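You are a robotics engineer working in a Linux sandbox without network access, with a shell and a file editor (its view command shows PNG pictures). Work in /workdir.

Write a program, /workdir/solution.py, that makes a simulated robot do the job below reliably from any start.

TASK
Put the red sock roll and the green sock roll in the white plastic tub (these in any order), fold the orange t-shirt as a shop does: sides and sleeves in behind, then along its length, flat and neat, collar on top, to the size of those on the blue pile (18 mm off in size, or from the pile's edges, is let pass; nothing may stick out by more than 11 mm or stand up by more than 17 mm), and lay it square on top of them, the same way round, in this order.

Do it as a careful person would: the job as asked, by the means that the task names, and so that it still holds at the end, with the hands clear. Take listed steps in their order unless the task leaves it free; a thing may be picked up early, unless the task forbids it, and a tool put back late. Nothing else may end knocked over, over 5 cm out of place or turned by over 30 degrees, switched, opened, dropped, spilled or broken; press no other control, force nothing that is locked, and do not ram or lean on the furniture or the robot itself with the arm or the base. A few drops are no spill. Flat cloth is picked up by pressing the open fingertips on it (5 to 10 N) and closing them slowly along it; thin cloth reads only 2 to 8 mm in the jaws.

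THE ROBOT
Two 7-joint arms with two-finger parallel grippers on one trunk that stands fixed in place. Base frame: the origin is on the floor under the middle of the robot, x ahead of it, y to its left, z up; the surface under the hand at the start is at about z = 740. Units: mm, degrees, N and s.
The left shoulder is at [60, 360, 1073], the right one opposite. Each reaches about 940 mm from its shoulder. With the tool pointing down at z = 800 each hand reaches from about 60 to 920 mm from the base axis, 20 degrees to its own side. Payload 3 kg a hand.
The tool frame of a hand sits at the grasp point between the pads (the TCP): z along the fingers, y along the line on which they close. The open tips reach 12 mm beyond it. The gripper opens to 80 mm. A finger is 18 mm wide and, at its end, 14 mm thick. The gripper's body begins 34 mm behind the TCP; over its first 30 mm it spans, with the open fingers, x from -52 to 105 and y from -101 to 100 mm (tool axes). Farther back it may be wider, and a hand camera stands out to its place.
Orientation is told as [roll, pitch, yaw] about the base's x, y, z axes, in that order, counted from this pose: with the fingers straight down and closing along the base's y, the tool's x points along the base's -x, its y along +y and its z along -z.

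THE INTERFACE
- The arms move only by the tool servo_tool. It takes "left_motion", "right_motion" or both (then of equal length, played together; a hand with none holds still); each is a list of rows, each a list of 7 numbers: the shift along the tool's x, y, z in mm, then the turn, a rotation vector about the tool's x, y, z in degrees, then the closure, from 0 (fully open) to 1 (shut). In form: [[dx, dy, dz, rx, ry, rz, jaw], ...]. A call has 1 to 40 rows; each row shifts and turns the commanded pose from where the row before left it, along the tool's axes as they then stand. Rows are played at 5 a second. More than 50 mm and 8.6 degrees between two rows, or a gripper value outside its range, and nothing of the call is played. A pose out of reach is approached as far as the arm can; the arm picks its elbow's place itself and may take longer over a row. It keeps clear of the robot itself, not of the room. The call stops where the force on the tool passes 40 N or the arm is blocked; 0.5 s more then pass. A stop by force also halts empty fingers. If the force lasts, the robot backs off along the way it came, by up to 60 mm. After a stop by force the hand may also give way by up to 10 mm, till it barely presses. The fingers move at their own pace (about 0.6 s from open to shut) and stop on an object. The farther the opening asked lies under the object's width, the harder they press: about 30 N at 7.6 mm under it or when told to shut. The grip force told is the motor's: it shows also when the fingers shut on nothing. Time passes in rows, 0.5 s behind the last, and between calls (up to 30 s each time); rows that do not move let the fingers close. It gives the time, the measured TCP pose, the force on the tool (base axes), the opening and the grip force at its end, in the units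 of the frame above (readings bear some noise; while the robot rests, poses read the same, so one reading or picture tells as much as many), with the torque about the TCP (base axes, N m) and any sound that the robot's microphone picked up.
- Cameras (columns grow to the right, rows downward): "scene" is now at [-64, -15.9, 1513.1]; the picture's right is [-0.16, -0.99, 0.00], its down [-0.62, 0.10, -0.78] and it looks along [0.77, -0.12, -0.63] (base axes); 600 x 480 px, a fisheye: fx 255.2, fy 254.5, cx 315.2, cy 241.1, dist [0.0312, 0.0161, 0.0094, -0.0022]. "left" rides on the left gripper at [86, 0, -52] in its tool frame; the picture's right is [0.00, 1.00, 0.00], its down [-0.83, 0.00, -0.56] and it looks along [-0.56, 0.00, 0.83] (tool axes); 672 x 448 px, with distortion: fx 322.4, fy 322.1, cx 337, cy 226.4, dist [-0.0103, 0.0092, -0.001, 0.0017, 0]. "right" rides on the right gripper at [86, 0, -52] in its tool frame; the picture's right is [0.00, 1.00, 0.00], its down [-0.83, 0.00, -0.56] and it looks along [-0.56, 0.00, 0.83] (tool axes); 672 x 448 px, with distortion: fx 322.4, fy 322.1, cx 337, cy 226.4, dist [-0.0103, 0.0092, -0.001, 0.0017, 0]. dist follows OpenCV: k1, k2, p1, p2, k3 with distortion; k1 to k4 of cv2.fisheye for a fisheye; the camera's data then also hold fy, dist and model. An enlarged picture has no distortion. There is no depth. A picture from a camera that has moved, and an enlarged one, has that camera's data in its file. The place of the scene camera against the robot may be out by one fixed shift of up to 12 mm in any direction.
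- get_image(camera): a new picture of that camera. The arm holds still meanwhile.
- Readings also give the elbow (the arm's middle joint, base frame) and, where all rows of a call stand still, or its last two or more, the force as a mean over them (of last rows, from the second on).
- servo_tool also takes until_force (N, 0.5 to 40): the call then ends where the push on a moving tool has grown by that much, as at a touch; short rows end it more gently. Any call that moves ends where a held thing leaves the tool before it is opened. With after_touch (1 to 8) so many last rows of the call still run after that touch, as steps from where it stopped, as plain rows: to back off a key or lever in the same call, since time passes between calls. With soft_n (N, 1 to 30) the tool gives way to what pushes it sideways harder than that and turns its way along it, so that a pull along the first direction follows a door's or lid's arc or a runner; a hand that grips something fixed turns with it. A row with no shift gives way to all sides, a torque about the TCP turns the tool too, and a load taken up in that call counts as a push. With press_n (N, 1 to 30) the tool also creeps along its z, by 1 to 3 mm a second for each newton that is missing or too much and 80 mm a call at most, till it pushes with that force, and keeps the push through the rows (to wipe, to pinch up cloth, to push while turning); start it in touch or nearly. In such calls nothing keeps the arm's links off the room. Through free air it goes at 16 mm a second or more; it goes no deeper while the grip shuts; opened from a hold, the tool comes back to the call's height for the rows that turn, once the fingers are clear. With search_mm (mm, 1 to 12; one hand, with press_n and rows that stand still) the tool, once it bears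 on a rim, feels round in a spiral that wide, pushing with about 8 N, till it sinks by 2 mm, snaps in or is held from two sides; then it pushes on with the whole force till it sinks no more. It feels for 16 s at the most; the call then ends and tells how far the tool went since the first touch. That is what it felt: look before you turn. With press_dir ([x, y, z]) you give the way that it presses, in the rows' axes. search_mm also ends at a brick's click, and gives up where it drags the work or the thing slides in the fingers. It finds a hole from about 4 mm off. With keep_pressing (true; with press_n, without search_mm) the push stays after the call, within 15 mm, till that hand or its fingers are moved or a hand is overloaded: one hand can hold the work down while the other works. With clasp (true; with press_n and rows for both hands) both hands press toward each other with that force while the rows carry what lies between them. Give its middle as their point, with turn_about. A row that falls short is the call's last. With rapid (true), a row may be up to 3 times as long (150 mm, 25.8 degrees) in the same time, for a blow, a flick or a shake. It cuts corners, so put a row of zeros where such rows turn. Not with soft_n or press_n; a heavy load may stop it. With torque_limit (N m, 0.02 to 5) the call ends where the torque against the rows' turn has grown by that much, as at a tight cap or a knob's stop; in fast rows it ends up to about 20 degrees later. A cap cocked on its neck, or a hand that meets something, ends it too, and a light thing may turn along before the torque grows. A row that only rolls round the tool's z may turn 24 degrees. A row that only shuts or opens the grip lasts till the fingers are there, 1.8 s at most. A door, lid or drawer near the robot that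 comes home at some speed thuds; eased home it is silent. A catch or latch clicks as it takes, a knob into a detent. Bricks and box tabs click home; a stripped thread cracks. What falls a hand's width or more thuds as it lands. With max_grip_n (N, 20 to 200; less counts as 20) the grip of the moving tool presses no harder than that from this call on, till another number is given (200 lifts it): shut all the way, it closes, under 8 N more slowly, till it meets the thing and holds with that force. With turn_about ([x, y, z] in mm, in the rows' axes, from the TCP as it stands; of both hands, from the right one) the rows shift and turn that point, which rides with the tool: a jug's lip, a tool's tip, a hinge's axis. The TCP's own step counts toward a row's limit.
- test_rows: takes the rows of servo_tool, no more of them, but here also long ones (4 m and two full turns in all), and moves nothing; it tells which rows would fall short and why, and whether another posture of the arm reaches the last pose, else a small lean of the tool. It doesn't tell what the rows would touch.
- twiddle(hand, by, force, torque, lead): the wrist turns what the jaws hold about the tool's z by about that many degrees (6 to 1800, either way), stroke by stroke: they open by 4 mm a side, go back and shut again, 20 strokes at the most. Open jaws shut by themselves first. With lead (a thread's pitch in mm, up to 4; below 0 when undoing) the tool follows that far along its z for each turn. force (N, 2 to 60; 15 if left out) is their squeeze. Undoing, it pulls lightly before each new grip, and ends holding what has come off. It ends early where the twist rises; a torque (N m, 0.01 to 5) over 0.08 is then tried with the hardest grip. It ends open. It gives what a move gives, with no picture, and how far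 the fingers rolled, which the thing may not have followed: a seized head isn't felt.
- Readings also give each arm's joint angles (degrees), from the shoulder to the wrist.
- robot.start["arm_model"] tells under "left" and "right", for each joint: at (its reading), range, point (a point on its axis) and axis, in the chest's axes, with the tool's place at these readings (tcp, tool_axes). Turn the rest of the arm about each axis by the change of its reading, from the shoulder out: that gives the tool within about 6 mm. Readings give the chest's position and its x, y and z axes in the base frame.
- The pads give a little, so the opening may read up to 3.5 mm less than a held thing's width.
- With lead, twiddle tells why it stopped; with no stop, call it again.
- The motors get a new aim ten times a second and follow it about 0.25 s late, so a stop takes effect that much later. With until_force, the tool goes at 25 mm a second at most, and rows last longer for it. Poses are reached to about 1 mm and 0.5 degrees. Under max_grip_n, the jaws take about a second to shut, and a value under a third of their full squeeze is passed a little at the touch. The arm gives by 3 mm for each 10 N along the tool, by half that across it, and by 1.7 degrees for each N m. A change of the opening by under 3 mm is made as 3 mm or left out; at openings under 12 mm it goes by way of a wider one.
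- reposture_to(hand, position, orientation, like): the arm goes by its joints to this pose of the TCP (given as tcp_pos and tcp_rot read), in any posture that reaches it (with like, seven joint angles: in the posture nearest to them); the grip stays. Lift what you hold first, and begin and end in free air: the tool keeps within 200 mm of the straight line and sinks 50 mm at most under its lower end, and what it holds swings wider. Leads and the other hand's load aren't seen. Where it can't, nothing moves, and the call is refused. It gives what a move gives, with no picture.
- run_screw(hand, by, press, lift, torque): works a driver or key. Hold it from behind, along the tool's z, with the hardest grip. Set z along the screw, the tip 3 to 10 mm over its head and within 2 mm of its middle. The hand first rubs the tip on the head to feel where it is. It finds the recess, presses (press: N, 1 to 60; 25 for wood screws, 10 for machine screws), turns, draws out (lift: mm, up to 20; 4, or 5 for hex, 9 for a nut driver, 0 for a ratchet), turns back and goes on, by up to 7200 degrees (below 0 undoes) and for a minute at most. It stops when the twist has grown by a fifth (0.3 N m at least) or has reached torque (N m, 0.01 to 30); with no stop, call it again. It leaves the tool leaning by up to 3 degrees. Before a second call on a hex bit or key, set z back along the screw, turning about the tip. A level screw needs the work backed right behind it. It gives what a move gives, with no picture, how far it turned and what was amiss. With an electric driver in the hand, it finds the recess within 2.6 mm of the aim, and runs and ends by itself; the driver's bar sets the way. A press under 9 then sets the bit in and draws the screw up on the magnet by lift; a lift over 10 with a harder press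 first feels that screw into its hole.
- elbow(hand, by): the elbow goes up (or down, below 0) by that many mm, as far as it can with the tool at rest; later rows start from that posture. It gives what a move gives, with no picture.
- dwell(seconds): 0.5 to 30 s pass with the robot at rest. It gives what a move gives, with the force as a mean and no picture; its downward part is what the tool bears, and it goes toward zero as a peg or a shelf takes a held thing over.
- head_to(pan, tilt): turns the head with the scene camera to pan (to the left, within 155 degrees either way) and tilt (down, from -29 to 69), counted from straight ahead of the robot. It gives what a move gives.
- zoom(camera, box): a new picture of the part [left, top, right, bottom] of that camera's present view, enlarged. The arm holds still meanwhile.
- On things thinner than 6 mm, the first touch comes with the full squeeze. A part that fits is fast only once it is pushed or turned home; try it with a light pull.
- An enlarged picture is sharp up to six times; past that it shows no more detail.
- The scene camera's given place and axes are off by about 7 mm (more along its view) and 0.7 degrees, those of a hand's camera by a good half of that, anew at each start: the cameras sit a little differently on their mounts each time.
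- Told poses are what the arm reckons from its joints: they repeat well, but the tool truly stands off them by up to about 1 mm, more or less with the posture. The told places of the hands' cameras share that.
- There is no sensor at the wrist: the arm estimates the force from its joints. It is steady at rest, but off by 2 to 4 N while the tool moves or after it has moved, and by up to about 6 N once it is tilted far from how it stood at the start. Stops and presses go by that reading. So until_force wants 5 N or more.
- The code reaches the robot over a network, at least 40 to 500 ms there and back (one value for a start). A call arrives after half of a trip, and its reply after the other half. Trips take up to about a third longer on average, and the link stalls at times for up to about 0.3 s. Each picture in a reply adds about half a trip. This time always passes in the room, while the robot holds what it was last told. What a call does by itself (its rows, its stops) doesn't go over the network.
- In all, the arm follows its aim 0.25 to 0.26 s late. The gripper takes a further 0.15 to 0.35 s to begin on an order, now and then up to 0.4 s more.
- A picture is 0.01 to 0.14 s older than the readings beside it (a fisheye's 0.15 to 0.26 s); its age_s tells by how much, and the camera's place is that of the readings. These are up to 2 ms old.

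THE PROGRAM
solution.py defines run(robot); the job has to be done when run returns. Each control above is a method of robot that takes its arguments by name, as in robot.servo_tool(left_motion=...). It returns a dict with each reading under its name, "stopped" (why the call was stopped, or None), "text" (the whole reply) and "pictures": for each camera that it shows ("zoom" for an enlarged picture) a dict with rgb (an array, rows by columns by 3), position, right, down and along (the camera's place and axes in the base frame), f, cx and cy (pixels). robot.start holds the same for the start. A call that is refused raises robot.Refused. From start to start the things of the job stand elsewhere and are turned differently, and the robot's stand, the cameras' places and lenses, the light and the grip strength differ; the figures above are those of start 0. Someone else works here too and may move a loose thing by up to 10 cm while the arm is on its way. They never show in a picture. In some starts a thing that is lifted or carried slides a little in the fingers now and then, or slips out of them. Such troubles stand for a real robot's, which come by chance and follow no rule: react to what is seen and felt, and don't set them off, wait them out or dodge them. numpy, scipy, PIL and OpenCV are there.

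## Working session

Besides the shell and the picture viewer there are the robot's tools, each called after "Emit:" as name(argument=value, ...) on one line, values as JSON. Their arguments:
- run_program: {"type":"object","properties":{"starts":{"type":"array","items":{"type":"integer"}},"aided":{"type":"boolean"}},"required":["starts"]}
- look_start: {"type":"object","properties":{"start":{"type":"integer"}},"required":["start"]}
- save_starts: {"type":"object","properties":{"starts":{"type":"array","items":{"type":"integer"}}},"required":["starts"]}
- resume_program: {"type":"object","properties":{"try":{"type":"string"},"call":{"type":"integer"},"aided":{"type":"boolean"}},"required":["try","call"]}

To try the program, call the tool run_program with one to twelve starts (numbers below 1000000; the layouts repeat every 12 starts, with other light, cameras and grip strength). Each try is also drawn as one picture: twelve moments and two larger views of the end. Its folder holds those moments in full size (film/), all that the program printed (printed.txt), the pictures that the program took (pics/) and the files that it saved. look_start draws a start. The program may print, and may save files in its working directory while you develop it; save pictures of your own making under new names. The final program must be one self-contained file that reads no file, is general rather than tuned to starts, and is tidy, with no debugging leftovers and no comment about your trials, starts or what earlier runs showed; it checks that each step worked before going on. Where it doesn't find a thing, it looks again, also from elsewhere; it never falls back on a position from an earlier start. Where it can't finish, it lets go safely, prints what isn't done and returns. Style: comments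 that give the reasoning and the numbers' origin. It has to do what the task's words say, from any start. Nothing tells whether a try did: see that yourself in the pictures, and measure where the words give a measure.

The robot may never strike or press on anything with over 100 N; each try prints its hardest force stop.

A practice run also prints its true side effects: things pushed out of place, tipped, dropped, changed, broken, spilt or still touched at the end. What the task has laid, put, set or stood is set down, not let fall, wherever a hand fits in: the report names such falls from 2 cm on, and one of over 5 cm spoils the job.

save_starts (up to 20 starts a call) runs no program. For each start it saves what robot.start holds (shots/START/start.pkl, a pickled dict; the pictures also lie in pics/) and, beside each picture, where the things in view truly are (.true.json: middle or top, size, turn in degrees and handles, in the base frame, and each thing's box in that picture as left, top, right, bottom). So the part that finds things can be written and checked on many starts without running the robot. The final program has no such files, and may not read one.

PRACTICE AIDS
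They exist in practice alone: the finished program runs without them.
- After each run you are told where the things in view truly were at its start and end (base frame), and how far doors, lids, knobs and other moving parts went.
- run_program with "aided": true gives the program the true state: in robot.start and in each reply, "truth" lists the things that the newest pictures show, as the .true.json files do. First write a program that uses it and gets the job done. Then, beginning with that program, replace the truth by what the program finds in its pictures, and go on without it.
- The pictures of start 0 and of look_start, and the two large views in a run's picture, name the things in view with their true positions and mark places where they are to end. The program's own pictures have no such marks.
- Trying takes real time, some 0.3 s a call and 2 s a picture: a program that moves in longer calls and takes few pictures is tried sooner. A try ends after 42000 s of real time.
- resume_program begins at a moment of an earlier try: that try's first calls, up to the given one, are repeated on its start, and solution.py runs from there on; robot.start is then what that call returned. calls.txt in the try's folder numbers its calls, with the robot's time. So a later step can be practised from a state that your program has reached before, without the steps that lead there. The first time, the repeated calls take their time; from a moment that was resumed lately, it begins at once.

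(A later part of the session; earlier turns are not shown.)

```bash
cd /workdir && cat src/h_open.py src/i_fold.py
```

```text
# ---------------------------------------------------------------- opening the shirt out
# The lowest point of a hanging cloth is a corner, and a cloth that is trailed onto the table lies
# with that corner bare at its end. From a cuff it is the opposite corner of the hem. Held by
# those two, the other sleeve hangs free, and its shoulder is on the same side as the hem corner.
# Held by that shoulder and that corner, the whole shirt hangs open.

DIAGONAL = 520.0                              # cuff to hem corner is 577 mm, less the grips and some slack
FOLD = 112.0                                  # a fold pinched here comes to lie 98 mm aside
SHOULDER_GRIP, HEM_GRIP = (FOLD, 44.0), (FOLD, LENGTH - 14)       # a whole finger inside the edge
SIDE_SPAN = HEM_GRIP[1] - SHOULDER_GRIP[1]
CUFF_HANG = CUFF[0][0] + FOLD - RIDGE         # how low the far cuff hangs from a fold's line
HEM_AT = 372.0                                # as far left as the right hand can follow
FARTHEST = 878.0                              # reach along the table from the shoulder, leaning 33 degrees
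PILE_WAITS = -425.0                           # from here a quarter turn brings the pile up to the folded shirt
FITS = 3.0                                    # a flat part fits the pattern to 1 or 2 mm, any other to 4 or more
FRONT_RING = 0.04                             # the front's collar seam reads 0.07 to 0.09, plain cloth 0.015


def empty_basket(cell):
    """Lift the heap out and trail it onto the table between the pile and the basket."""
    arms = cell.arms
    for height in (53.0, 35.0, 20.0, 20.0, None):
        picture = cell.view("left", cell.boxes["basket"].middle[1], -6.0)
        basket = cell.find("basket", "left", picture)
        cloth = points_of(opened(plan(picture, TABLE + 40, coloured(picture, "orange")) > 0.5, 5))
        cloth = cloth[basket.gap(cloth) < -12]
        if len(cloth) * GRID ** 2 < 400:
            return
        if height is None:
            raise Trouble("the shirt is still in the basket")
        middle = cloth[np.argmin(np.linalg.norm(cloth - cloth.mean(0), axis=1))]
        along, aside = basket.local(middle)
        middle = basket.middle + np.clip(along, -120, 120) * heading(basket.turn) + np.clip(aside, -65, 65) * across(heading(basket.turn))
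        grip = pose(middle, TABLE + height, basket.turn, PINCH)
        begin = max(cell.boxes["pile"].corners()[:, 1].max() + 50, -300.0)
        last = pose((660.0, basket.corners()[:, 1].min() - 70), TABLE + 60, 0.0, SHUT)
        try:
            arms.must({"left": changed(grip, z=CLEAR), "right": cell.parked("right")}, {"left": grip, "speed": 25},
                      {"left": changed(grip, opening=SHUT)})
            if arms.holds("left"):
                # The heap hangs 250 mm low. It goes down more gently than 45 degrees, so its end trails.
                carry(cell, {"left": pose(middle, TABLE + 350, 0.0, SHUT)}, {"left": changed(last, xy=(660.0, begin), z=TABLE + 300)},
                      {"left": changed(last, xy=(660.0, begin + 15), z=TABLE + 265)}, {"left": last, "speed": 40}, *release({"left": last}))
        except Trouble as trouble:
            print("emptying the basket:", trouble)
            let_go(cell)


def make_room(cell):
    """Push the basket and the pile out of the way, and choose where along the table the shirt is to lie."""
    basket = cell.boxes["basket"]
    cell.move_basket(basket.moved((905 + basket.length / 2, max(basket.middle[1], 240.0)), 0.0), 25.0)
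    pile = cell.find("pile", "right")
    home = cell.home.setdefault("pile", pile)
    if pile.middle[1] > PILE_WAITS + 25 or abs(pile.turn - home.turn) > 25:
        cell.return_pile("pile", home.moved((home.middle[0] - 10, min(home.middle[1], PILE_WAITS)), home.turn))
    cell.hem = min(HEM_AT, cell.left_edge - 20)
    # While the shirt is spread, its shoulder has to pass the tub.
    passing = cell.boxes["tub"].corners()[:, 1].max() + 50 + LENGTH - SHOULDER_GRIP[1]
    cell.lane = min(max(cell.hem - 18, passing), cell.left_edge - 20) - (LENGTH - HEM_GRIP[1]) - SIDE_SPAN / 2


def trail(cell, hand, *legs):
    """Hang the shirt from the hand and trail it toward the hand's side, then go on with the legs."""
    def spot(x, y, height):
        return {hand: pose((x, 20.0 + y * SIDE[hand]), TABLE + height, -55.0 * SIDE[hand], SHUT)}

    # The shirt hangs 550 mm low from a corner. The hand stays high enough to keep it off the pile.
    here = cell.arms.at(hand)
    carry(cell, {hand: changed(here, z=max(here[2], TABLE + 150)), OTHER[hand]: cell.parked(OTHER[hand])},
          spot(700, -80, 610), {**spot(720, -110, 590), "rows": 2}, spot(690, 60, 480), spot(650, 220, 390), *legs)


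def let_go(cell):
    """Set down what the hands hold, and open them. A shirt that hangs high or past the table's edge is laid in the middle."""
    arms = cell.arms
    held = {h: arms.at(h) for h in HANDS if arms.holds(h)}
    if held and all(p[2] < TABLE + 230 and p[0] > cell.front for p in held.values()):
        level = max([TABLE] + [box.top for box in cell.obstacles() for p in held.values() if box.gap(p) < 110])
        arms.go({**{h: changed(p, z=min(p[2], level + 25)) for h, p in held.items()}, "speed": 20}, until_force=10)
        arms.go({h: changed(arms.at(h), opening=OPEN) for h in held})
    hand = keep_one(cell)
    if hand:
        last = {hand: pose((660.0, 20.0 + 100 * SIDE[hand]), TABLE + 90, -55.0 * SIDE[hand], SHUT)}
        trail(cell, hand, last, *release(last))


def take_end(cell, hand):
    """Trail the shirt from the hand and take its end with the other."""
    other, side = OTHER[hand], SIDE[hand]
    trail(cell, hand, {hand: pose((600.0, 20.0 + 330 * side), TABLE + 280, -55.0 * side, SHUT)})
    pinch_tip(cell, other, *look(cell, other, 20.0 - 80 * side, TABLE + 4).tip(heading(-100 * side)))


def pair(x, y, span, height, lead=(0.0, 0.0), yaw=85.0):
    """Both shut hands side by side about y. The left one is ahead by lead, in x and in height."""
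    return {"left": pose((x + lead[0], y + span / 2), TABLE + height + lead[1], -yaw, SHUT),
            "right": pose((x, y - span / 2), TABLE + height, yaw, SHUT)}


def draw_apart(cell, place, span):
    """Lift the shirt to place(span). False if it comes taut before the hands are that far apart."""
    arms = cell.arms
    sure = min(np.linalg.norm(arms.at("left")[:3] - arms.at("right")[:3]) + 20, span - 10)
    carry(cell, {h: changed(arms.at(h), z=max(arms.at(h)[2], TABLE + 80)) for h in HANDS}, place(sure))
    return carry(cell, {**place(span), "speed": 5}, until_force=10)


def lay_diagonal(cell, y):
    """Trail the part below the taut diagonal onto the table, away from its edge, and let the right hand go."""
    # That part hangs 340 mm low. Its end is drawn over the table's front edge, which smooths it.
    end = {"left": pose((860.0, y + 230), TABLE + 75, -85.0, SHUT), "right": pose((830.0, y - 220), TABLE + 60, 85.0, SHUT)}
    carry(cell, pair(cell.front - 40, y, DIAGONAL, 400), pair(cell.front - 40, y, DIAGONAL, 270), pair(660, y, DIAGONAL, 170),
          pair(825, y + 10, DIAGONAL - 20, 95), end, *release({"right": end["right"]}))


def find_shirt(cell):
    """A sight of the whole shirt, wherever it lies on the table."""
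    for hand, y in (("right", -120.0), ("left", 150.0), ("right", -400.0), ("left", 400.0)):
        try:
            sight = look(cell, hand, y, TABLE + 6)
        except Trouble:
            continue
        middle = sight.points[:, 1].mean()
        return sight if abs(middle - y) < 120 else look(cell, "left" if middle > 0 else "right", middle, TABLE + 6)
    raise Lost("the shirt is not on the table")


def take_by_side(cell, tries):
    """End with the right hand on a shoulder and the left on the hem corner below it."""
    arms = cell.arms
    y = max(60.0, cell.boxes["pile"].corners()[:, 1].max() + 255)
    for attempt in range(tries):
        try:
            if not any(arms.holds(h) for h in HANDS):
                pinch_tip(cell, "right", *find_shirt(cell).tip(heading(-90 + 35 * (attempt % 3))))
            hand = "right" if arms.holds("right") else "left"
            take_end(cell, hand)
            if not draw_apart(cell, lambda span: pair(720, 40, span, 420), DIAGONAL):
                # The first grip was not on a corner, but the second is.
                carry(cell, {hand: changed(arms.at(hand), opening=OPEN)}, {hand: cell.parked(hand)})
                continue
            lay_diagonal(cell, y)
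            sight = look(cell, "right", y - 90)
            lie, mirror = sight.fit(SLEEVE_PART, -1, 38.0, 45.0), sight.fit(SLEEVE_PART, 1, -38.0, 45.0)
            note("sleeve", lie, mirror)
            if lie.misfit < min(mirror.misfit, FITS):
                pinch(cell, right=pinch_pose(cell, "right", lie.at((-FOLD, SHOULDER_GRIP[1])), lie.turn, slack=30.0))
                return
            if mirror.misfit < FITS:          # the left hand had the cuff: begin again from the free sleeve
                arms.must(*release({"left": arms.at("left")}), {"left": cell.parked("left")})
                tip = mirror.at(CUFF[0])
                pinch_tip(cell, "right", tip, unit(mirror.at((200.0, 140.0)) - tip))
        except Trouble as trouble:
            print("opening the shirt:", trouble)
            keep_one(cell)
    raise Trouble("the shirt could not be opened out")


def spread(cell, lead, further):
    """Draw the shirt over the table's front edge, away from the robot, which smooths its near side.

    What lay beyond the grips comes to lie on top. The left hand is ahead by lead along the cloth if it
    holds the hem's corner, not the fold's line. The right one ends that much further on than the left.
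    """
    def at(x, height, slope):
        poses = pair(cell.front + x, cell.lane, SIDE_SPAN, height, lead * heading(slope))
        farthest = shoulder("right")[0] + np.sqrt(FARTHEST ** 2 - (poses["right"][1] - shoulder("right")[1]) ** 2)
        poses["right"][0] = min(poses["right"][0] + further * max(x, 0) / 300, farthest)
        return poses

    draw_apart(cell, lambda span: pair(620, cell.lane, span, CUFF_HANG + 40, (0.0, lead)), SIDE_SPAN)
    end = at(300 if lead else 310, 35, 35)
    carry(cell, at(-60, CUFF_HANG + 20, 90), at(-60, 200, 90), at(70, 120, 55), {**at(260, 70, 40), "speed": 40},
          {**end, "speed": 25}, *release(end))


def open_out(cell, tries):
    """Lay the shirt face down with its collar to the right and its far side folded in.

    Returns the sight of it, and the lies of its near sleeve and of its near hem corner.
    """
    cell.arms.raise_elbows()
    take_by_side(cell, tries)
    spread(cell, 60.0, 0.0)
    for turned in range(4):
        sight = look(cell, "left", cell.lane - 20)
        top, hem = sight.fit(TOP_PART, -1, 90.0, 30.0), sight.fit(HEM_PART, -1, 90.0, 30.0)
        right, left = top.at((-FOLD, SHOULDER_GRIP[1])), hem.at((-FOLD, HEM_GRIP[1]))
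        span, misfit = np.linalg.norm(left - right), max(top.misfit, hem.misfit)
        note("spread", top, hem, span, sight.ring(top))
        # If the shirt is smooth, its two ends agree on how it lies, to 3 degrees and 17 mm.
        smooth = abs(top.turn - hem.turn) < 5.5 and np.linalg.norm(top.origin - hem.origin) < 30
        if turned and smooth and sight.ring(top) < FRONT_RING and misfit < FITS:
            return sight, top, hem
        if turned == 3 or misfit > FITS + 1.5 or not SIDE_SPAN - 80 < span < SIDE_SPAN + 25:
            break
        # Taken by the near fold's line and spread again, the shirt turns over with that side folded in.
        ridge = bearing(left - right)
        pinch(cell, right=pinch_pose(cell, "right", right, ridge), left=pinch_pose(cell, "left", left, ridge - 180))
        spread(cell, 0.0, 52.0)               # far enough for the near cuff to come onto the table
    raise Trouble("the shirt does not lie open")


# ---------------------------------------------------------------- folding
# The shirt lies face down along the table, collar to the right, with its far side folded in.
# The near side is folded in too, then the collar's half is laid over the hem's. The hands cannot
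# turn that packet without spoiling it, so the pile is turned to meet it, and back afterwards.

WIDTH = 210.0                                 # the pile's shirts look 205 to 215 mm wide
PACKET = 238.0                                # and 228 to 244 mm long
SIZE_PLAY, STICK_OUT = 15.0, 11.0             # of the task's 18 mm, 3 are left for errors of measuring
INSET = 18.0                                  # the near fold lies this far inside the table's edge
LOOP = 9.0                                    # cloth that goes into the round of a fold
SIDE_DEPTH, SIDE_PINCH, SIDE_STROKE = 12.0, 30.0, 20.0
SHOULDER_DEPTH, SHOULDER_PINCH, ARCH, STROKE = 4.0, 30.0, 180.0, 30.0
NOSE_PINCH, NOSE_LIFT = 28.0, 130.0
FAR_RIDGE, NEAR_RIDGE, NEAR_TILT = -22.0, 15.0, 29.0
APART = 186.0                                 # least distance at which the arms pass each other
POSTURES = {"left": [10, 40, 10, 88, -20, 40, -160], "right": [0, 10, 0, 145, -25, -5, 25]}    # elbows up and out


def fold_near_side(cell, sight, top, hem):
    """Draw the shirt in by its near cuff and hem corner, and lay that side over.

    Each hand gathers the edge into a ridge that runs along the fold, which unfolds when it is let go.
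    """
    span = (60.0, LENGTH - 20)
    fold = top.at(np.c_[sight.edge(top, 1, *span), span])
    lie = Lie(fold[0], bearing(fold[1] - fold[0]))
    grips = {"right": top.at((SIDE_DEPTH + 4 - CUFF[0][0], CUFF[0][1] + 3)), "left": hem.at((SIDE_DEPTH - HALF_WIDTH, LENGTH - 11))}
    for grip in grips.values():               # the outer finger has to come down on the table
        grip[0] = max(grip[0], cell.front + 5 + SIDE_PINCH / 2)
    aside, down = (dict(zip(grips, v)) for v in lie.pattern(list(grips.values())).T)
    flap = {h: -aside[h] - SIDE_PINCH / 2 - WIDTH for h in HANDS}     # from the fold to the inner finger
    note("far fold", top.pattern(fold[0]), hem.pattern(fold[1]), lie, flap["right"], flap["left"], grips["right"])
    if not (95 < flap["right"] < 170 and 20 < flap["left"] < 85):
        raise Trouble("the far side is not folded as it should be")
    pinch(cell, plies=2, **{h: pinch_pose(cell, h, grips[h], lie.turn - 180 * (h == "left"), SIDE_PINCH) for h in HANDS})
    held = {h: cell.arms.at(h) for h in HANDS}

    def at(share, rise, speed):
        return {**{h: pose((cell.front + INSET - flap[h] + share * (2 * flap[h] - LOOP), cell.hem - 11 - down["left"] + down[h]),
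                           TABLE + 14 + 6 * share + rise * (flap[h] - 14), p[3] + 90 - lie.turn, SHUT) for h, p in held.items()}, "speed": speed}

    # The arc stays a tenth inside the circle about the fold, so that the rest of the shirt is not pulled.
    end = at(1, 0, 18)
    carry(cell, {h: changed(p, z=TABLE + 14) for h, p in held.items()}, at(0, 0, 26),
          at(0.12, 0.55, 30), at(0.5, 0.85, 30), at(0.85, 0.55, 30), end, *lay_off(end, heading(0), SIDE_STROKE))


def end_spots(far, near):
    """How far aside the two hands touch an end of the folded shirt, whose edges lie there."""
    spare = max(0.0, APART - (far - near - 20)) / 2
    return np.array([far - 11 + spare, near + 9 - spare])


def pinch_ends(cell, spots, ridge, opening):
    """Pinch the right end of the folded shirt, the left hand at the far spot. Returns the two poses.

    The arms pass each other only if the far hand leans no more than its reach needs and the near
    one leans back, with their cameras turned away from each other. A hand that leans so far
    pinches badly, so the near one pinches first and leans afterwards.
    """
    def grip(hand, spot, turn, tilt):
        # A small cant brings the outer finger down to the table while the inner one is on the cloth.
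        # A leaning finger touches with its rear corner.
        return touching(pose(spot + min(tilt, 8) * heading(turn), TABLE, turn - 180 * (hand == "left"), opening,
                             3 * across(heading(turn)) + tilt * heading(turn)))

    arms = cell.arms
    fars = [grip("left", spots[0], ridge + FAR_RIDGE, tilt) for tilt in range(41)]
    far = next((p for p in fars if wrist_distance("left", p) <= WRIST_REACH - 7), fars[-1])
    near, leaning = (grip("right", spots[1], ridge + NEAR_RIDGE, tilt) for tilt in (0.0, NEAR_TILT))
    ready = {"left": changed(far, xy=far[:2] + (0, 190), z=CLEAR + 60), "right": changed(leaning, xy=near[:2] - (0, 130), z=CLEAR + 60)}
    for hand in HANDS:
        arms.reposture(hand, ready[hand], POSTURES[hand])
    arms.must(ready)
    arms.raise_elbows()
    pinch(cell, plies=2, right=near)
    lifted = changed(arms.at("right"), z=TABLE + 14)
    carry(cell, {"right": lifted}, {"right": changed(lifted, z=TABLE + 18, lean=leaning[4:6])})
    arms.raise_elbows(["right"])
    pinch(cell, plies=2, left=far)
    return {h: arms.at(h) for h in HANDS}


def lengthwise(sight):
    """The box round a folded shirt that lies along the table, and a lie at its middle."""
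    box = box_round(sight.points, TABLE).turned_like(90.0)
    return box, Lie(box.middle, box.turn)


def fold_in_half(cell, leeway):
    """Take the shoulders and lay them on the hem."""
    from_above_hem = look(cell, "left", cell.hem - 30, TABLE + 6)
    sight = look(cell, "left", cell.hem - 290, TABLE + 6)
    box, lie = lengthwise(sight)
    near, far = (sight.edge(lie, side, -200.0, 220.0) for side in (-1, 1))
    collar, hem = -box.length / 2, np.median([from_above_hem.ends(lie, aside)[1] for aside in range(-80, 81, 20)])
    note("strip", box, near, far, far - near, hem - collar, [from_above_hem.ends(lie, aside)[1] - hem for aside in range(-80, 81, 20)])
    if np.abs(far - near - WIDTH).max() > 20 + leeway or box.width > WIDTH + 35 + leeway or abs(hem - collar - LENGTH) > 20 + leeway:
        raise Trouble("the sides are not folded as they should be")
    middle = (far + near) / 2
    edges = np.array([(aside, sight.ends(lie, np.clip(aside, near[0] + 9, far[0] - 9))[0]) for aside in end_spots(far[0], near[0])])
    note("shoulders", edges - (0, collar))
    spots = lie.at(edges + (0, SHOULDER_DEPTH))
    held = pinch_ends(cell, spots, lie.turn - 90, SHOULDER_PINCH)
    # The cloth in the pinch unfolds forward when it is let go, and the opening hand draws it on by
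    # about 0.4 of its stroke. Stopping that much short, the collar's tips end just inside the hem.
    short = SHOULDER_DEPTH + SHOULDER_PINCH / 2 + 14 + 0.42 * STROKE
    ways = {h: lie.at((middle[1] - middle[0], hem + collar - 2 * edge - short)) - lie.origin for h, edge in zip(HANDS, edges[:, 1])}

    def at(angle, speed):
        share = (1 - np.cos(np.radians(angle))) / 2
        return {**{h: changed(p, xy=p[:2] + share * ways[h], z=TABLE + 22 + np.sin(np.radians(angle)) * (ARCH - 22), lean=p[4:6] * (h == "right"))
                   for h, p in held.items()}, "speed": speed}

    # On a low arch the stiff strip would push its own hem along.
    end = at(180, 22)
    carry(cell, *(at(angle, 38) for angle in (25, 55, 90, 125, 155)), end, *lay_off(end, heading(lie.turn), STROKE))
    cell.rest()


def check_packet(sight, box, leeway):
    """The folded shirt has the pile's size, nothing sticks out of it, and its collar is on top at the box's far end."""
    sides = sight.sides(box)
    usual = np.median(sides, axis=1)
    lengths, widths = np.array([box.length, usual[0] + usual[2]]), np.array([box.width, usual[1] + usual[3]])
    out = (np.array([box.length, box.width] * 2) / 2 - usual).max()
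    end = Lie(box.middle, box.turn)
    ring = max(sight.ring(Lie(end.at((aside, box.length / 2 - 5)), box.turn + 180)) for aside in (-12, 0, 12))
    note("neat", box, lengths, widths, out, (usual - sides.min(1)).max(), ring)
    if np.abs(lengths - PACKET).max() > SIZE_PLAY + leeway or np.abs(widths - WIDTH - 6).max() > SIZE_PLAY + 2 + leeway:
        raise Trouble("the shirt is not folded to the pile's size")
    if out > STICK_OUT + leeway or (usual - sides.min(1)).max() > 22 + leeway:
        raise Trouble("the folded shirt's edges are not straight")
    if ring < FRONT_RING and not leeway:
        raise Trouble("the collar does not lie flat on top")


def see_packet(cell):
    sight = Sight(cell.view_down("left", np.array([cell.front + INSET + WIDTH / 2, cell.hem - PACKET / 2]), TABLE + 40), TABLE + 14, cell.front - 20)
    return sight, *lengthwise(sight)


# ---------------------------------------------------------------- stacking

def bring_pile(cell, packet):
    """Turn the pile the same way round as the packet, and push it up to the packet's fold."""
    cell.travel(left=cell.parked("left"))
    pile = cell.find("pile", "right")

    def behind(gap):
        middle = packet.middle - (packet.length / 2 + gap + pile.length / 2) * heading(packet.turn)
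        # Any farther out, the arms would meet at the pile's far end.
        return pile.moved((min(middle[0], cell.front + 125), middle[1]), packet.turn)

    cell.turn_pile("pile", packet.turn, 1)
    cell.slide_pile("pile", behind(135.0), 16.0)
    # The last gap leaves just room for the hands to pinch the fold.
    cell.push_pile("pile", 0, 0.0, [behind(72.0)])
    note("pile", cell.boxes["pile"], behind(72.0))


def draw_onto_pile(cell):
    """Take the packet by the ends of its fold and draw it up onto the pile."""
    sight, box, lie = see_packet(cell)
    near, far = (sight.edge(lie, side, -90.0, 90.0) for side in (-1, 1))
    note("packet", box, near, far, far - near, [sight.ends(lie, a) for a in (-80, -55, 0, 55, 80)])
    pile = cell.boxes["pile"]
    asides = end_spots(far[0], near[0])
    # The outer finger comes down just clear of the fold.
    nose = np.mean([sight.ends(lie, np.clip(aside, near[0] + 22, far[0] - 22))[0] for aside in asides])
    spots = lie.at(np.c_[asides, [nose + NOSE_PINCH / 2 - 5] * 2])
    held = pinch_ends(cell, spots, lie.turn - 90, NOSE_PINCH)
    goal = Lie(pile.middle, pile.turn).at(np.c_[asides - (far + near).mean() / 2, [NOSE_PINCH / 2 - 3 - box.length / 2] * 2])
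    ways = dict(zip(HANDS, goal - spots))
    length = np.linalg.norm(np.mean(goal - spots, axis=0))

    def at(left, height, speed):
        # The way across is made up in the first 110 mm, so that the rest trails in line with the pile.
        moved = {h: way + left * heading(pile.turn) for h, way in ways.items()}
        if left > length - 110:
            moved = {h: (way + (length - 110) * heading(pile.turn)) * (length - left) / 110 for h, way in ways.items()}
        # Toward the end the near hand cants to the right, to keep its wrist off the far arm.
        cant = 10 * (1 - left / length) * heading(pile.turn)
        return {**{h: changed(p, xy=p[:2] + moved[h], z=height, lean=(p[4:6] + cant) * (h == "right")) for h, p in held.items()}, "speed": speed}

    # The pile slides at a light pull, so the hands bear most of the packet until its tail is in place.
    # A cloth lifted by h at one end is about h * h / 220 mm shorter from above. That much is laid down without sliding.
    shorter = NOSE_LIFT ** 2 / 220
    end = at(0, pile.top + 12, 20)
    carry(cell, at(length - 5, TABLE + 40, 20), at(length - 20, TABLE + NOSE_LIFT, 30), at(length - 110, TABLE + NOSE_LIFT + 15, 30),
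          at(shorter + 8, pile.top + NOSE_LIFT, 26), end, *lay_off(end, -heading(pile.turn), 0.0))
    cell.rest()


def see_stack(cell):
    """A sight of the shirt on the pile, its box, and the pile's box.

    The shirt hides most of the pile, which is taken to have moved just as far as its bare parts ask.
    """
    pile = cell.boxes["pile"]
    picture = cell.view_down("right", pile.middle, pile.top + 40)
    blue = coloured(picture, "blue")
    cloth = np.maximum(blue, cv2.dilate(coloured(picture, "orange"), np.ones((5, 5))))
    bare = points_of(opened((plan(picture, pile.top - 5, blue) > 0.5) & (plan(picture, TABLE + 10, cloth) > 0.5), 3))
    bare = bare[pile.gap(bare) < 130]
    if len(bare) > 20:
        rim = cv2.convexHull(bare.astype(np.float32))[:, 0]
        by = least_squares(lambda k: np.r_[np.maximum(pile.moved(pile.middle + k[:2], pile.turn + k[2]).gap(rim), 0), k * (0.15, 0.15, 0.4)], np.zeros(3)).x
        pile = cell.boxes["pile"] = pile.moved(pile.middle + by[:2], pile.turn + by[2])
    sight = Sight(picture, pile.top + 14, 0.0)
    box = box_round(sight.points, pile.top).turned_like(pile.turn)
    note("stacked", box, pile, len(bare))
    return sight, box, pile


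def off_square(box, pile):
    """How far the worst corner of the folded shirt lies from its place, along or across the pile."""
    return np.abs(np.subtract(pile.local(box.corners()), pile.local(box.moved(pile.middle, pile.turn).corners()))).max()


def draw_square(cell):
    """Where the packet has stopped short on the pile, draw it on by the middle of its fold."""
    for _ in range(2):
        sight, box, pile = see_stack(cell)
        way = pile.middle - box.middle
        if off_square(box, pile) < SIZE_PLAY - 4 or not 6 < -way @ heading(pile.turn) < 110:
            return
        lie = Lie(box.middle, box.turn)
        spot = lie.at((0.0, sight.ends(lie, 0.0)[0] + NOSE_PINCH / 2 - 5))
        pinch(cell, plies=2, right=pinch_pose(cell, "right", spot, lie.turn - 90, NOSE_PINCH, level=pile.top))
        held = cell.arms.at("right")
        end = {"right": changed(held, xy=held[:2] + way, z=pile.top + 12), "speed": 16}
        carry(cell, {"right": changed(held, xy=held[:2] + 0.1 * way, z=pile.top + 40), "speed": 16},
              {"right": changed(held, xy=held[:2] + 0.8 * way, z=pile.top + 60), "speed": 16}, end, *lay_off(end, -heading(pile.turn), 0.0))


def check_stack(cell, leeway):
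    sight, box, pile = see_stack(cell)
    note("square", off_square(box, pile))
    if off_square(box, pile) > SIZE_PLAY + leeway:
        raise Trouble("the shirt does not lie square on the pile")
    check_packet(sight, box, leeway)
```

```bash
cd /workdir && cat src/d_cell.py src/j_run.py src/x16.py src/spy.py
```

```text
# ---------------------------------------------------------------- the work place

BASKET_RISE = 0.0
CLEAR = TABLE + 115                           # tips at this height pass over all that is on the table


class Cell:
    """The robot at its table: its arms, its corrected cameras and what it has found there."""

    def __init__(self, robot):
        self.robot = robot
        self.arms = Arms(robot)
        self.errors = {h: np.zeros(6) for h in HANDS}
        self.boxes = {}                       # where the things are now
        self.home = {}                        # where those were that have been pushed aside
        self.front = None                     # x of the table's front edge
        self.left_edge = np.inf               # y of its left edge
        self.lane = None                      # y of the middle of the shirt when it lies open
        self.hem = None                       # and of its hem

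    def picture(self, hand):
        raw = self.robot.get_image(camera=hand)["pictures"][hand]
        return remounted(dict(raw, hand=hand, tool=tool_axes(self.arms.at(hand))), self.errors[hand])

    def parked(self, hand):
        """High on the hand's own side, out of the other's way."""
        return pose((500.0, 540.0 * SIDE[hand]), TABLE + 290)

    def viewpoint(self, hand, y, lean=-10.0):
        """Leaned back a little at this height, the camera sees from the table's front edge to x = 930."""
        y = np.clip(y * SIDE[hand], -100.0, 540.0) * SIDE[hand]
        return pose((670.0, y), TABLE + 363, lean=(lean, 0.0))

    def travel(self, **goals):
        """Take empty hands to poses in free air, rising first where they are low."""
        here = {h: self.arms.at(h) for h in goals}
        low = {h: changed(p, z=CLEAR) for h, p in here.items() if p[2] < CLEAR - 5}
        self.arms.must(*([low] if low else []), goals)

    def rest(self):
        """Part the empty hands, each toward its own side, and park them with their wrists unwound."""
        self.arms.go({h: changed(p, z=max(p[2], CLEAR)) for h in HANDS for p in [self.arms.at(h)]},
                     {h: changed(p, xy=(p[0], np.clip(p[1] + 130 * SIDE[h], -540, 540)), z=max(p[2], CLEAR + 50))
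                      for h in HANDS for p in [self.arms.at(h)]})
        for hand in HANDS:
            self.arms.reposture(hand, self.parked(hand), [0, -5, 0, 135, 0, 50, 0])

    def view_from(self, hand, p):
        goals, other = {hand: p}, OTHER[hand]
        if abs(self.arms.at(other)[1] - p[1]) < 330 and not self.arms.holds(other):
            goals[other] = self.parked(other)
        self.travel(**goals)
        return self.picture(hand)

    def view(self, hand, y, lean=-10.0):
        return self.view_from(hand, self.viewpoint(hand, y, lean))

    def view_down(self, hand, xy, level):
        """A picture from 320 mm straight above a point. The lean keeps the fingers out of a folded shirt's way."""
        return self.view_from(hand, pose(xy + np.array([45.0, 0.0]), level + 230, lean=(-20.0, 0.0)))

    def find(self, name, hand, picture=None):
        """Look for a thing: in the picture at hand, where it was last seen, then along the table."""
        box = find_box(picture, name, self.left_edge) if picture else None
        places = [(hand, self.boxes[name].middle[1])] if name in self.boxes else []
        places += [(h, y * SIDE[h]) for h in (hand, OTHER[hand]) for y in (330.0, 130.0, 530.0)]
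        for h, y in places:
            # The middle of the view lies at x = 770 with the hand upright, and 6.4 mm farther for each degree of lean.
            x = self.boxes[name].middle[0] if name in self.boxes else 860.0 if name == "tub" else 720.0
            first = np.clip((x - 770) / 6.4, -26.0, 14.0)
            for lean in (first, first + (12 if first > 0 else -10)):
                box = box or find_box(self.view(h, y, lean), name, self.left_edge)
        if box is None:
            raise Trouble("the %s was not found" % name)
        if "pile" in name and name in self.boxes:     # its outline does not tell its collar from its sides
            box = box.turned_like(self.boxes[name].turn)
        self.boxes[name] = box
        return box

    def survey(self):
        """Calibrate both hand cameras on the bare middle of the table, then find its edges and the things."""
        pictures = []
        for hand in HANDS:
            side = SIDE[hand]
            for goal in (pose((640.0, 130.0 * side), TABLE + 358, 0.0, lean=(-10.0, 0.0)),
                         pose((660.0, 60.0 * side), TABLE + 218, -90.0 * side),
                         pose((705.0, 40.0 * side), TABLE + 248, -180.0 * side, lean=(25.0, 0.0))):
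                self.arms.must({hand: goal, OTHER[hand]: self.parked(OTHER[hand])})
                pictures.append(self.picture(hand))
        self.errors = mount_errors(pictures)
        self.front = self.arms.front = table_edges(remounted(pictures[0], self.errors["left"]))[0]
        self.travel(**{h: self.viewpoint(h, 350.0 * SIDE[h], -6.0) for h in HANDS})
        picture = self.picture("left")
        self.left_edge = table_edges(picture)[1]
        self.find("basket", "left", picture)
        self.find("pile", "right", self.picture("right"))

    def obstacles(self):
        return [self.boxes[name] for name in ("basket", "pile", "tub") if name in self.boxes]

    def push(self, name, hand, contact, places):
        """Bring the hand against a thing, move that through these places and look where it is.

        contact(box, play) is the hand's pose against the box, or that many mm short of it. Both
        open fingers bear on the thing, 94 mm apart, so that it takes the hand's turn as well.
        """
        box = self.boxes[name]
        self.home.setdefault(name.split()[-1], box)
        start = contact(box, 18.0)
        self.travel(**{hand: changed(start, z=CLEAR)})
        if self.arms.go({hand: changed(start, z=box.top + 32), "speed": 30}, {hand: start, "speed": 14}):
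            legs = [{hand: contact(place, 0.0), "speed": 22} for place in places]
            # A light thing judders as it slides, which can trip the force stop on the way.
            if not self.arms.go({hand: contact(box, 0.0), "speed": 9}, *legs) and len(legs) == 1:
                self.arms.go(*legs)
            here = self.arms.at(hand)
            self.arms.go({hand: changed(here, xy=here[:2] + (contact(places[-1], 12.0) - contact(places[-1], 0.0))[:2])})
            self.boxes[name] = places[-1]
        return self.find(name, hand)

    def move_basket(self, goal, within):
        """Push the empty basket away by its near wall, or draw it back by the inside of that wall."""
        def contact(box, play):
            # Half a finger is 9 mm. The tips reach 22 mm below the rim, so the body stays above it.
            beyond = -7 - play if way[0] > 0 else 20 + play
            return pose(box.middle + (beyond - box.length / 2) * heading(box.turn), box.top - 22 + BASKET_RISE * (1 if box is goal else -1), box.turn)

        for _ in range(3):
            way = goal.middle - self.boxes["basket"].middle
            if np.linalg.norm(way) > within:
                self.push("basket", "left", contact, [goal])

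    def push_pile(self, name, face, aside, places):
        """Push the pile by its lower shirt, which carries what lies on it.

        The face is counted in quarter turns from the fold's, and the hand bears on it that far aside.
        """
        # The folded shirts narrow toward the fold, so their sides slant by about 4 degrees.
        slant = (0, 86, 180, -86)[face % 4]
        # The lean keeps all but the tips off the upper layers. The wrist cannot wind so far that
        # the camera is always on the outside, and over the pile it needs more lean.
        flip, lean = (0, 15.0) if min(wrap(p.turn + slant) for p in places) > -45 else (180, 22.0)

        def contact(box, play):
            inward = wrap(box.turn + slant)
            xy = box.middle - ((112 if face % 2 else 124) + play) * heading(inward) + aside * across(heading(inward))
            return pose(xy, TABLE + 11, inward + flip, OPEN, lean * heading(inward))

        return self.push(name, "right", contact, places)

    def turn_pile(self, name, turn, side):
        """Turn the pile by pushing it in arcs along the table, to the left (side 1) or right (-1).

        It follows an arc of 210 mm radius if the hand bears 40 mm off its middle. Half way the next
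        face takes over. A quarter turn takes it 300 mm along, and 35 mm toward the robot on the way left.
        """
        for _ in range(4):
            box = self.boxes[name]
            if abs(turn - box.turn) < 12:
                return
            sense = np.sign(turn - box.turn)
            face = round((90 * side - box.turn - 15 * sense) / 90)
            inward = box.turn + 90 * face
            step = sense * min(abs(turn - box.turn), 50 + 4 * side + sense * (90 * side - inward))
            centre = box.middle + sense * 210 * across(heading(inward))
            self.push_pile(name, face, -sense * 40, [box.moved(centre - sense * 210 * across(heading(inward + t)), box.turn + t)
                                                     for t in np.linspace(0, step, 5)[1:]])

    def slide_pile(self, name, goal, within):
        """Push the pile until it is seen within that many mm of the box goal, and half as many degrees."""
        for _ in range(4):
            box = self.boxes[name]
            way = goal.middle - box.middle
            if np.linalg.norm(way) < within and abs(goal.turn - box.turn) < within / 2:
                return
            # The far face is out of reach.
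            face = max((k for k in range(4) if heading(box.turn + 90 * k)[0] > -0.7), key=lambda k: way @ heading(box.turn + 90 * k))
            inward = heading(goal.turn + 90 * face)
            # It takes a run to steer the pile or to turn it. What is too much is pushed back next.
            run = max(1.5 * abs(way @ across(inward)), 2.5 * abs(goal.turn - box.turn))
            extra = max(0.0, run - way @ inward) if abs(inward[1]) > 0.7 else 0.0
            self.push_pile(name, face, 0.0, [goal.moved(goal.middle + extra * inward, goal.turn)])

    def return_pile(self, name, goal):
        """Turn the pile back to the right if it has been turned, and push it to the goal."""
        self.travel(left=self.parked("left"))
        pile = self.boxes[name] = self.boxes["pile"]
        try:
            if abs(goal.turn - pile.turn) > 30:
                # The turn brings it up to 80 mm nearer to the table's edge, so it is first pushed outward.
                self.slide_pile(name, pile.moved((self.front + 162, pile.middle[1]), pile.turn), 20.0)
            self.turn_pile(name, goal.turn, -1)
            self.slide_pile(name, goal, 25.0)
        finally:
            self.boxes["pile"] = pile.moved(self.boxes[name].middle, self.boxes[name].turn)


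# ---------------------------------------------------------------- the job

ATTEMPTS = 4


def take_off_pile(cell):
    """If the shirt lies on the pile, lay it on the table to the left of it."""
    pile = cell.boxes["pile"]
    for _ in range(3):
        try:
            points = look(cell, "right", pile.middle[1], pile.top + 10).points
        except Trouble:
            return
        points = points[pile.gap(points) < -25]
        if len(points) * GRID ** 2 < 1000:
            return
        hand = "left" if pile.middle[1] > -150 else "right"
        spot = points[np.argmin(np.linalg.norm(points - points.mean(0), axis=1))]
        cell.rest()
        pinch(cell, plies=2, **{hand: pinch_pose(cell, hand, spot, -50.0 * SIDE[hand], slack=40.0, level=pile.top)})
        held, y = cell.arms.at(hand), max(pile.middle[1] + 420, 100.0)
        last = {hand: pose((650.0, y), TABLE + 70, held[3], SHUT)}
        # Taken by its middle, the shirt hangs less than 400 mm low.
        carry(cell, {hand: changed(held, z=TABLE + 450)}, {hand: changed(last[hand], xy=(670.0, y - 160), z=TABLE + 400)}, last, *release(last))


def fold_and_stack(cell, leeway):
    """One attempt, from the shirt lying anyhow. Its measures may be off by the leeway beyond what the task lets pass."""
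    if "basket" in cell.home:
        take_off_pile(cell)
    else:
        empty_basket(cell)
    make_room(cell)
    fold_near_side(cell, *open_out(cell, 4))
    fold_in_half(cell, leeway)
    sight, packet, _ = see_packet(cell)
    check_packet(sight, packet, leeway)
    bring_pile(cell, packet)
    draw_onto_pile(cell)
    draw_square(cell)
    check_stack(cell, leeway)
    cell.return_pile("full pile", cell.home["pile"])
    check_stack(cell, 0.0)


def stack_shirt(cell):
    for left in reversed(range(ATTEMPTS)):
        try:
            # With no attempt left, a fold that is roughly right is better than none.
            return fold_and_stack(cell, 0.0 if left else 20.0)
        except Trouble as trouble:
            if not left:
                raise
            print("The shirt is taken up again:", trouble)
            let_go(cell)


def put_back(cell):
    """Return what was pushed aside. The task lets 50 mm and 30 degrees pass."""
    def astray(name):
        box, home = cell.boxes[name], cell.home.get(name, cell.boxes[name])
        return np.linalg.norm(box.middle - home.middle) > 38 or abs(wrap(box.turn - home.turn)) > 20

    if astray("basket"):
        cell.move_basket(cell.home["basket"], 28.0)
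    if astray("pile"):
        cell.return_pile("full pile", cell.home["pile"])
    for name in ("basket", "pile"):
        if astray(name):
            raise Trouble("the %s is out of place" % name)


def check_socks(cell):
    if len(socks_in_tub(cell, over_tub(cell, "right", OPEN))) < len(SOCKS):
        put_socks_away(cell)


def run(robot):
    cell = Cell(robot)
    try:
        cell.survey()
    except Trouble as trouble:
        print("Nothing is done:", trouble)
        return
    for step, undone in ((put_socks_away, "The sock rolls are not both in the tub"),
                         (stack_shirt, "The shirt does not lie neatly folded on the pile"),
                         (put_back, "What was pushed aside is not all back"),
                         (check_socks, "The sock rolls are not both seen in the tub at the end")):
        try:
            step(cell)
            cell.rest()
        except (Trouble, Lost) as trouble:
            print("%s: %s" % (undone, trouble))
            try:
                let_go(cell)
            except Trouble:
                cell.arms.go({h: changed(cell.arms.at(h), opening=OPEN) for h in HANDS})

import time as _t
def note(what, *a):
    print(what, *[("[%s %.1f m%.1f]" % (x.origin, x.turn, x.misfit)) if isinstance(x, Lie) else "[%s %.1f %.0fx%.0f]" % (x.middle, x.turn, x.length, x.width) if isinstance(x, Box) else str(np.round(np.array(x, float), 3 if np.size(x) == 1 else 0).tolist()) for x in a])

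def which(robot):
    return min(STARTS, key=lambda n: np.linalg.norm(np.array(STARTS[n]) - np.r_[robot.start["left_tcp_pos"], robot.start["right_tcp_pos"]]))

def side_views(cell, hand, middle, top):
    cell.travel(**{hand: pose(middle + (-150, 0), top + 80, 0, OPEN, (22, 0))}); cell.picture(hand)
    print("sides")

def stereo(cell, hand, box, level):
    pictures = [cell.view_down(hand, box.middle + d, level + 40) for d in ((-35, -40), (30, -40), (0, 40))]
    inner = Box(box.middle, box.turn, box.length - 16, box.width - 16, 0)
    H, flat = relief(pictures, inner, level)
    H = cv2.medianBlur((H + 10).astype(np.uint8), 11).astype(float) - 10
    S = cv2.GaussianBlur(H, (0, 0), 3)
    k = np.unravel_index(np.argmax(S), S.shape)
    note("stereo", box, np.percentile(H, [10, 50, 80, 95, 99.5]), S.max(), flat[k], box.local(flat[k]))
    return flat[k], S.max()

def pat(cell, xy, level):
    arms = cell.arms
    p = pose(xy, level + 14, 0.0, SHUT)
    arms.must({"right": changed(p, z=level + 90)}, {"right": changed(p, z=level + 45), "speed": 25}, {"right": p, "speed": 12})
    arms.go({"right": arms.at("right"), "rows": 6}, press_n=8.0)
    arms.go({"right": changed(p, z=level + 45), "speed": 12}, {"right": changed(p, z=level + 110)})

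def brush(cell, box, level):
    lie = Lie(box.middle, box.turn)
    for aside in (-45, 45):
        a, b = (pose(lie.at((aside, d)), level + 17, box.turn, OPEN) for d in (-80, 85))
        cell.arms.go({"right": changed(a, z=level + 70)}, {"right": a, "speed": 16}, {"right": b, "speed": 25}, {"right": changed(b, z=level + 70), "speed": 25})

class Cutoff(BaseException): pass
_real_run, _check_packet, _check_stack, _half, _bring, _go = run, check_packet, check_stack, fold_in_half, bring_pile, Arms.go
def check_packet(sight, box, leeway):
    try: _check_packet(sight, box, 0.0)
    except Trouble as t: print("STRICT", t); _check_packet(sight, box, 25.0)
def check_stack(cell, leeway):
    try: _check_stack(cell, 0.0)
    except Trouble as t: print("STRICT", t)
def fold_in_half(cell, leeway): _half(cell, 20.0)
def bring_pile(cell, box):
    stereo(cell, "left", box, TABLE); _bring(cell, box)
_T0 = _t.time()
def _go2(self, *a, **k):
    if _t.time() - _T0 > CUTOFF: raise Cutoff()
    return _go(self, *a, **k)
Arms.go = _go2
CUTOFF = 9000
_stack = stack_shirt
def stack_shirt(cell):
    _stack(cell)
    cell.stacked = True

def run(robot):
    global STROKE, NOSE_LIFT, BASKET_RISE, NOSE_PINCH, ARCH
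    n = which(robot)
    STROKE = (25.0, 40.0)[n // 3 % 2]; NOSE_LIFT = (100.0, 130.0, 160.0)[n % 3]; BASKET_RISE = (0.0, 6.0)[n % 2]; ARCH = (180.0, 195.0)[n // 6]
    print("variant", n, "stroke", STROKE, "arch", ARCH, "lift", NOSE_LIFT, "basket", BASKET_RISE)
    try:
        _real_run(robot)
        cell = _CELL[-1]
        note("back", *[cell.boxes[k] for k in cell.home], *cell.home.values())
        if getattr(cell, "stacked", 0):
            sight, box, pile = see_stack(cell)
            side_views(cell, "right", pile.middle, pile.top)
            for k in range(3):
                xy, height = stereo(cell, "right", box, pile.top)
                if k == 2: brush(cell, box, pile.top)
                else: pat(cell, xy, pile.top)
            stereo(cell, "right", box, pile.top); check_stack(cell, 0); cell.rest()
    except Cutoff:
        print("CUTOFF")
    except Trouble as t:
        print("TROUBLE", t)


import time as _time, json as _json
_LOG = open("log.txt", "a"); _ST = open("state.jsonl", "a")
def print(*a):
    _LOG.write(" ".join(str(x) for x in a) + "\n"); _LOG.flush()
np.set_printoptions(precision=1, suppress=True, linewidth=200)
PEEK = globals().get("PEEK", False)
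_CELL = []
_init = Cell.__init__
def _init2(self, robot):
    _init(self, robot); _CELL.append(self)
Cell.__init__ = _init2
def _box(b): return [list(map(float, b.middle)), float(b.turn), float(b.length), float(b.width), float(b.top)]
def _dump(n):
    if _CELL:
        c = _CELL[-1]
        _ST.write(_json.dumps(dict(n=n, errors={h: list(map(float, e)) for h, e in c.errors.items()}, boxes={k: _box(b) for k, b in c.boxes.items()},
            home={k: _box(b) for k, b in getattr(c, "home", {}).items()}, front=None if c.front is None else float(c.front), left_edge=float(min(c.left_edge, 9999)), lane=float(getattr(c, "lane", 0) or 0), hem=float(c.hem or 0),
            yaw={h: float(v) for h, v in c.arms.yaw.items()}, opening={h: float(v) for h, v in c.arms.opening.items()})) + "\n"); _ST.flush()
def restore(robot, s):
    c = Cell(robot); c.errors = {h: np.array(e) for h, e in s["errors"].items()}; c.boxes = {k: Box(*b) for k, b in s["boxes"].items()}
    c.home = {k: Box(*b) for k, b in s["home"].items()}; c.front = c.arms.front = s["front"]; c.left_edge = s.get("left_edge", 9999); c.lane = s["lane"]; c.hem = s["hem"]; c.arms.yaw = s["yaw"]; c.arms.opening = s["opening"]
    robot._n = s["n"]
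    return c
def peek(cell, box=(165, 70, 465, 370)):
    cell.robot.zoom(camera="scene", box=list(box))
class Spy:
    def __init__(self, robot):
        self._r = robot; self.start = robot.start; self.Refused = robot.Refused; self._t = robot.start["time"]; self._n = 0; self._w = _time.time()
    def __getattr__(self, name):
        def call(**k):
            _dump(self._n)
            r = getattr(self._r, name)(**k); self._n += 1
            s = "  #%d %s t=%.1f(+%.1f) w=%.0f" % (self._n, name[:5], r.get("time", self._t), r.get("time", self._t) - self._t, _time.time() - self._w); self._t = r.get("time", self._t)
            if name == "servo_tool":
                s += " %dr " % len(k.get("left_motion") or k.get("right_motion")) + " ".join(n for n in k if "motion" not in n)
                for h in HANDS:
                    if h + "_motion" in k:
                        s += " %s%s%s w%.1f F%s" % (h[0].upper(), np.round(r[h + "_tcp_pos"]).astype(int), np.round(r[h + "_tcp_rot"]).astype(int), r[h + "_width"], np.round(r[h + "_ft_force"]).astype(int)) + " e%s" % np.round(r[h + "_elbow"]).astype(int) + (" q%s" % np.round(r[h + "_joint angles"]).astype(int) if abs(r["left_tcp_pos"][1] - r["right_tcp_pos"][1]) < 100 else "")
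                s += " " + " ".join(l[:170] for l in r["text"].split("\n") if not l.startswith(("time", "left_", "right_", "chest", "head", "left joints", "right joints", "truth", "stops so far")))
            elif name in ("elbow", "reposture_to"):
                h = k["hand"]; s += " %s %s%s e%s q%s " % (h, np.round(r[h + "_tcp_pos"]).astype(int), np.round(r[h + "_tcp_rot"]).astype(int), np.round(r[h + "_elbow"]).astype(int), np.round(r[h + "_joint angles"]).astype(int))
                s += " ".join(l[:170] for l in r["text"].split("\n") if not l.startswith(("time", "left_", "right_", "chest", "head", "left joints", "right joints", "truth", "stops so far")))
            elif name in ("get_image", "zoom"):
                s += " " + k["camera"]
                for t in r.get("truth") or []:
                    if "orange" in t.get("name", "") and t["lies_open"] != 0.19: s += " TRUTH %s top %d open %.2f" % (np.array(t["own_corners"] + [t["neck"]]).astype(int).tolist(), t["top_z"], t["lies_open"]) + (" CORNERS %s" % np.array(t["corners"]).astype(int).tolist() if t["lies_open"] < 0.65 else "")
                    if "blue" in t.get("name", "") and t["centre"][2] > 765: s += " BLUE %s %s" % (t["centre"][:2], t["yaw"])
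            print(s)
            if PEEK and name == "servo_tool" and not set(k) & {"press_n"} and any(0.8 < r[h + "_width"] < 14 and r[h + "_tcp_pos"][2] > 880 for h in HANDS):
                self.zoom(camera="scene", box=[165, 70, 465, 370])
            return r
        return call
_run = run
def run(robot):
    spy = Spy(robot)
    try:
        if robot.start['time'] == 0 and globals().get("HEAD", True): spy.head_to(pan=3, tilt=35)
        _run(spy)
    except Exception:
        import traceback; print(traceback.format_exc()); raise
    finally:
        _dump(spy._n)
```

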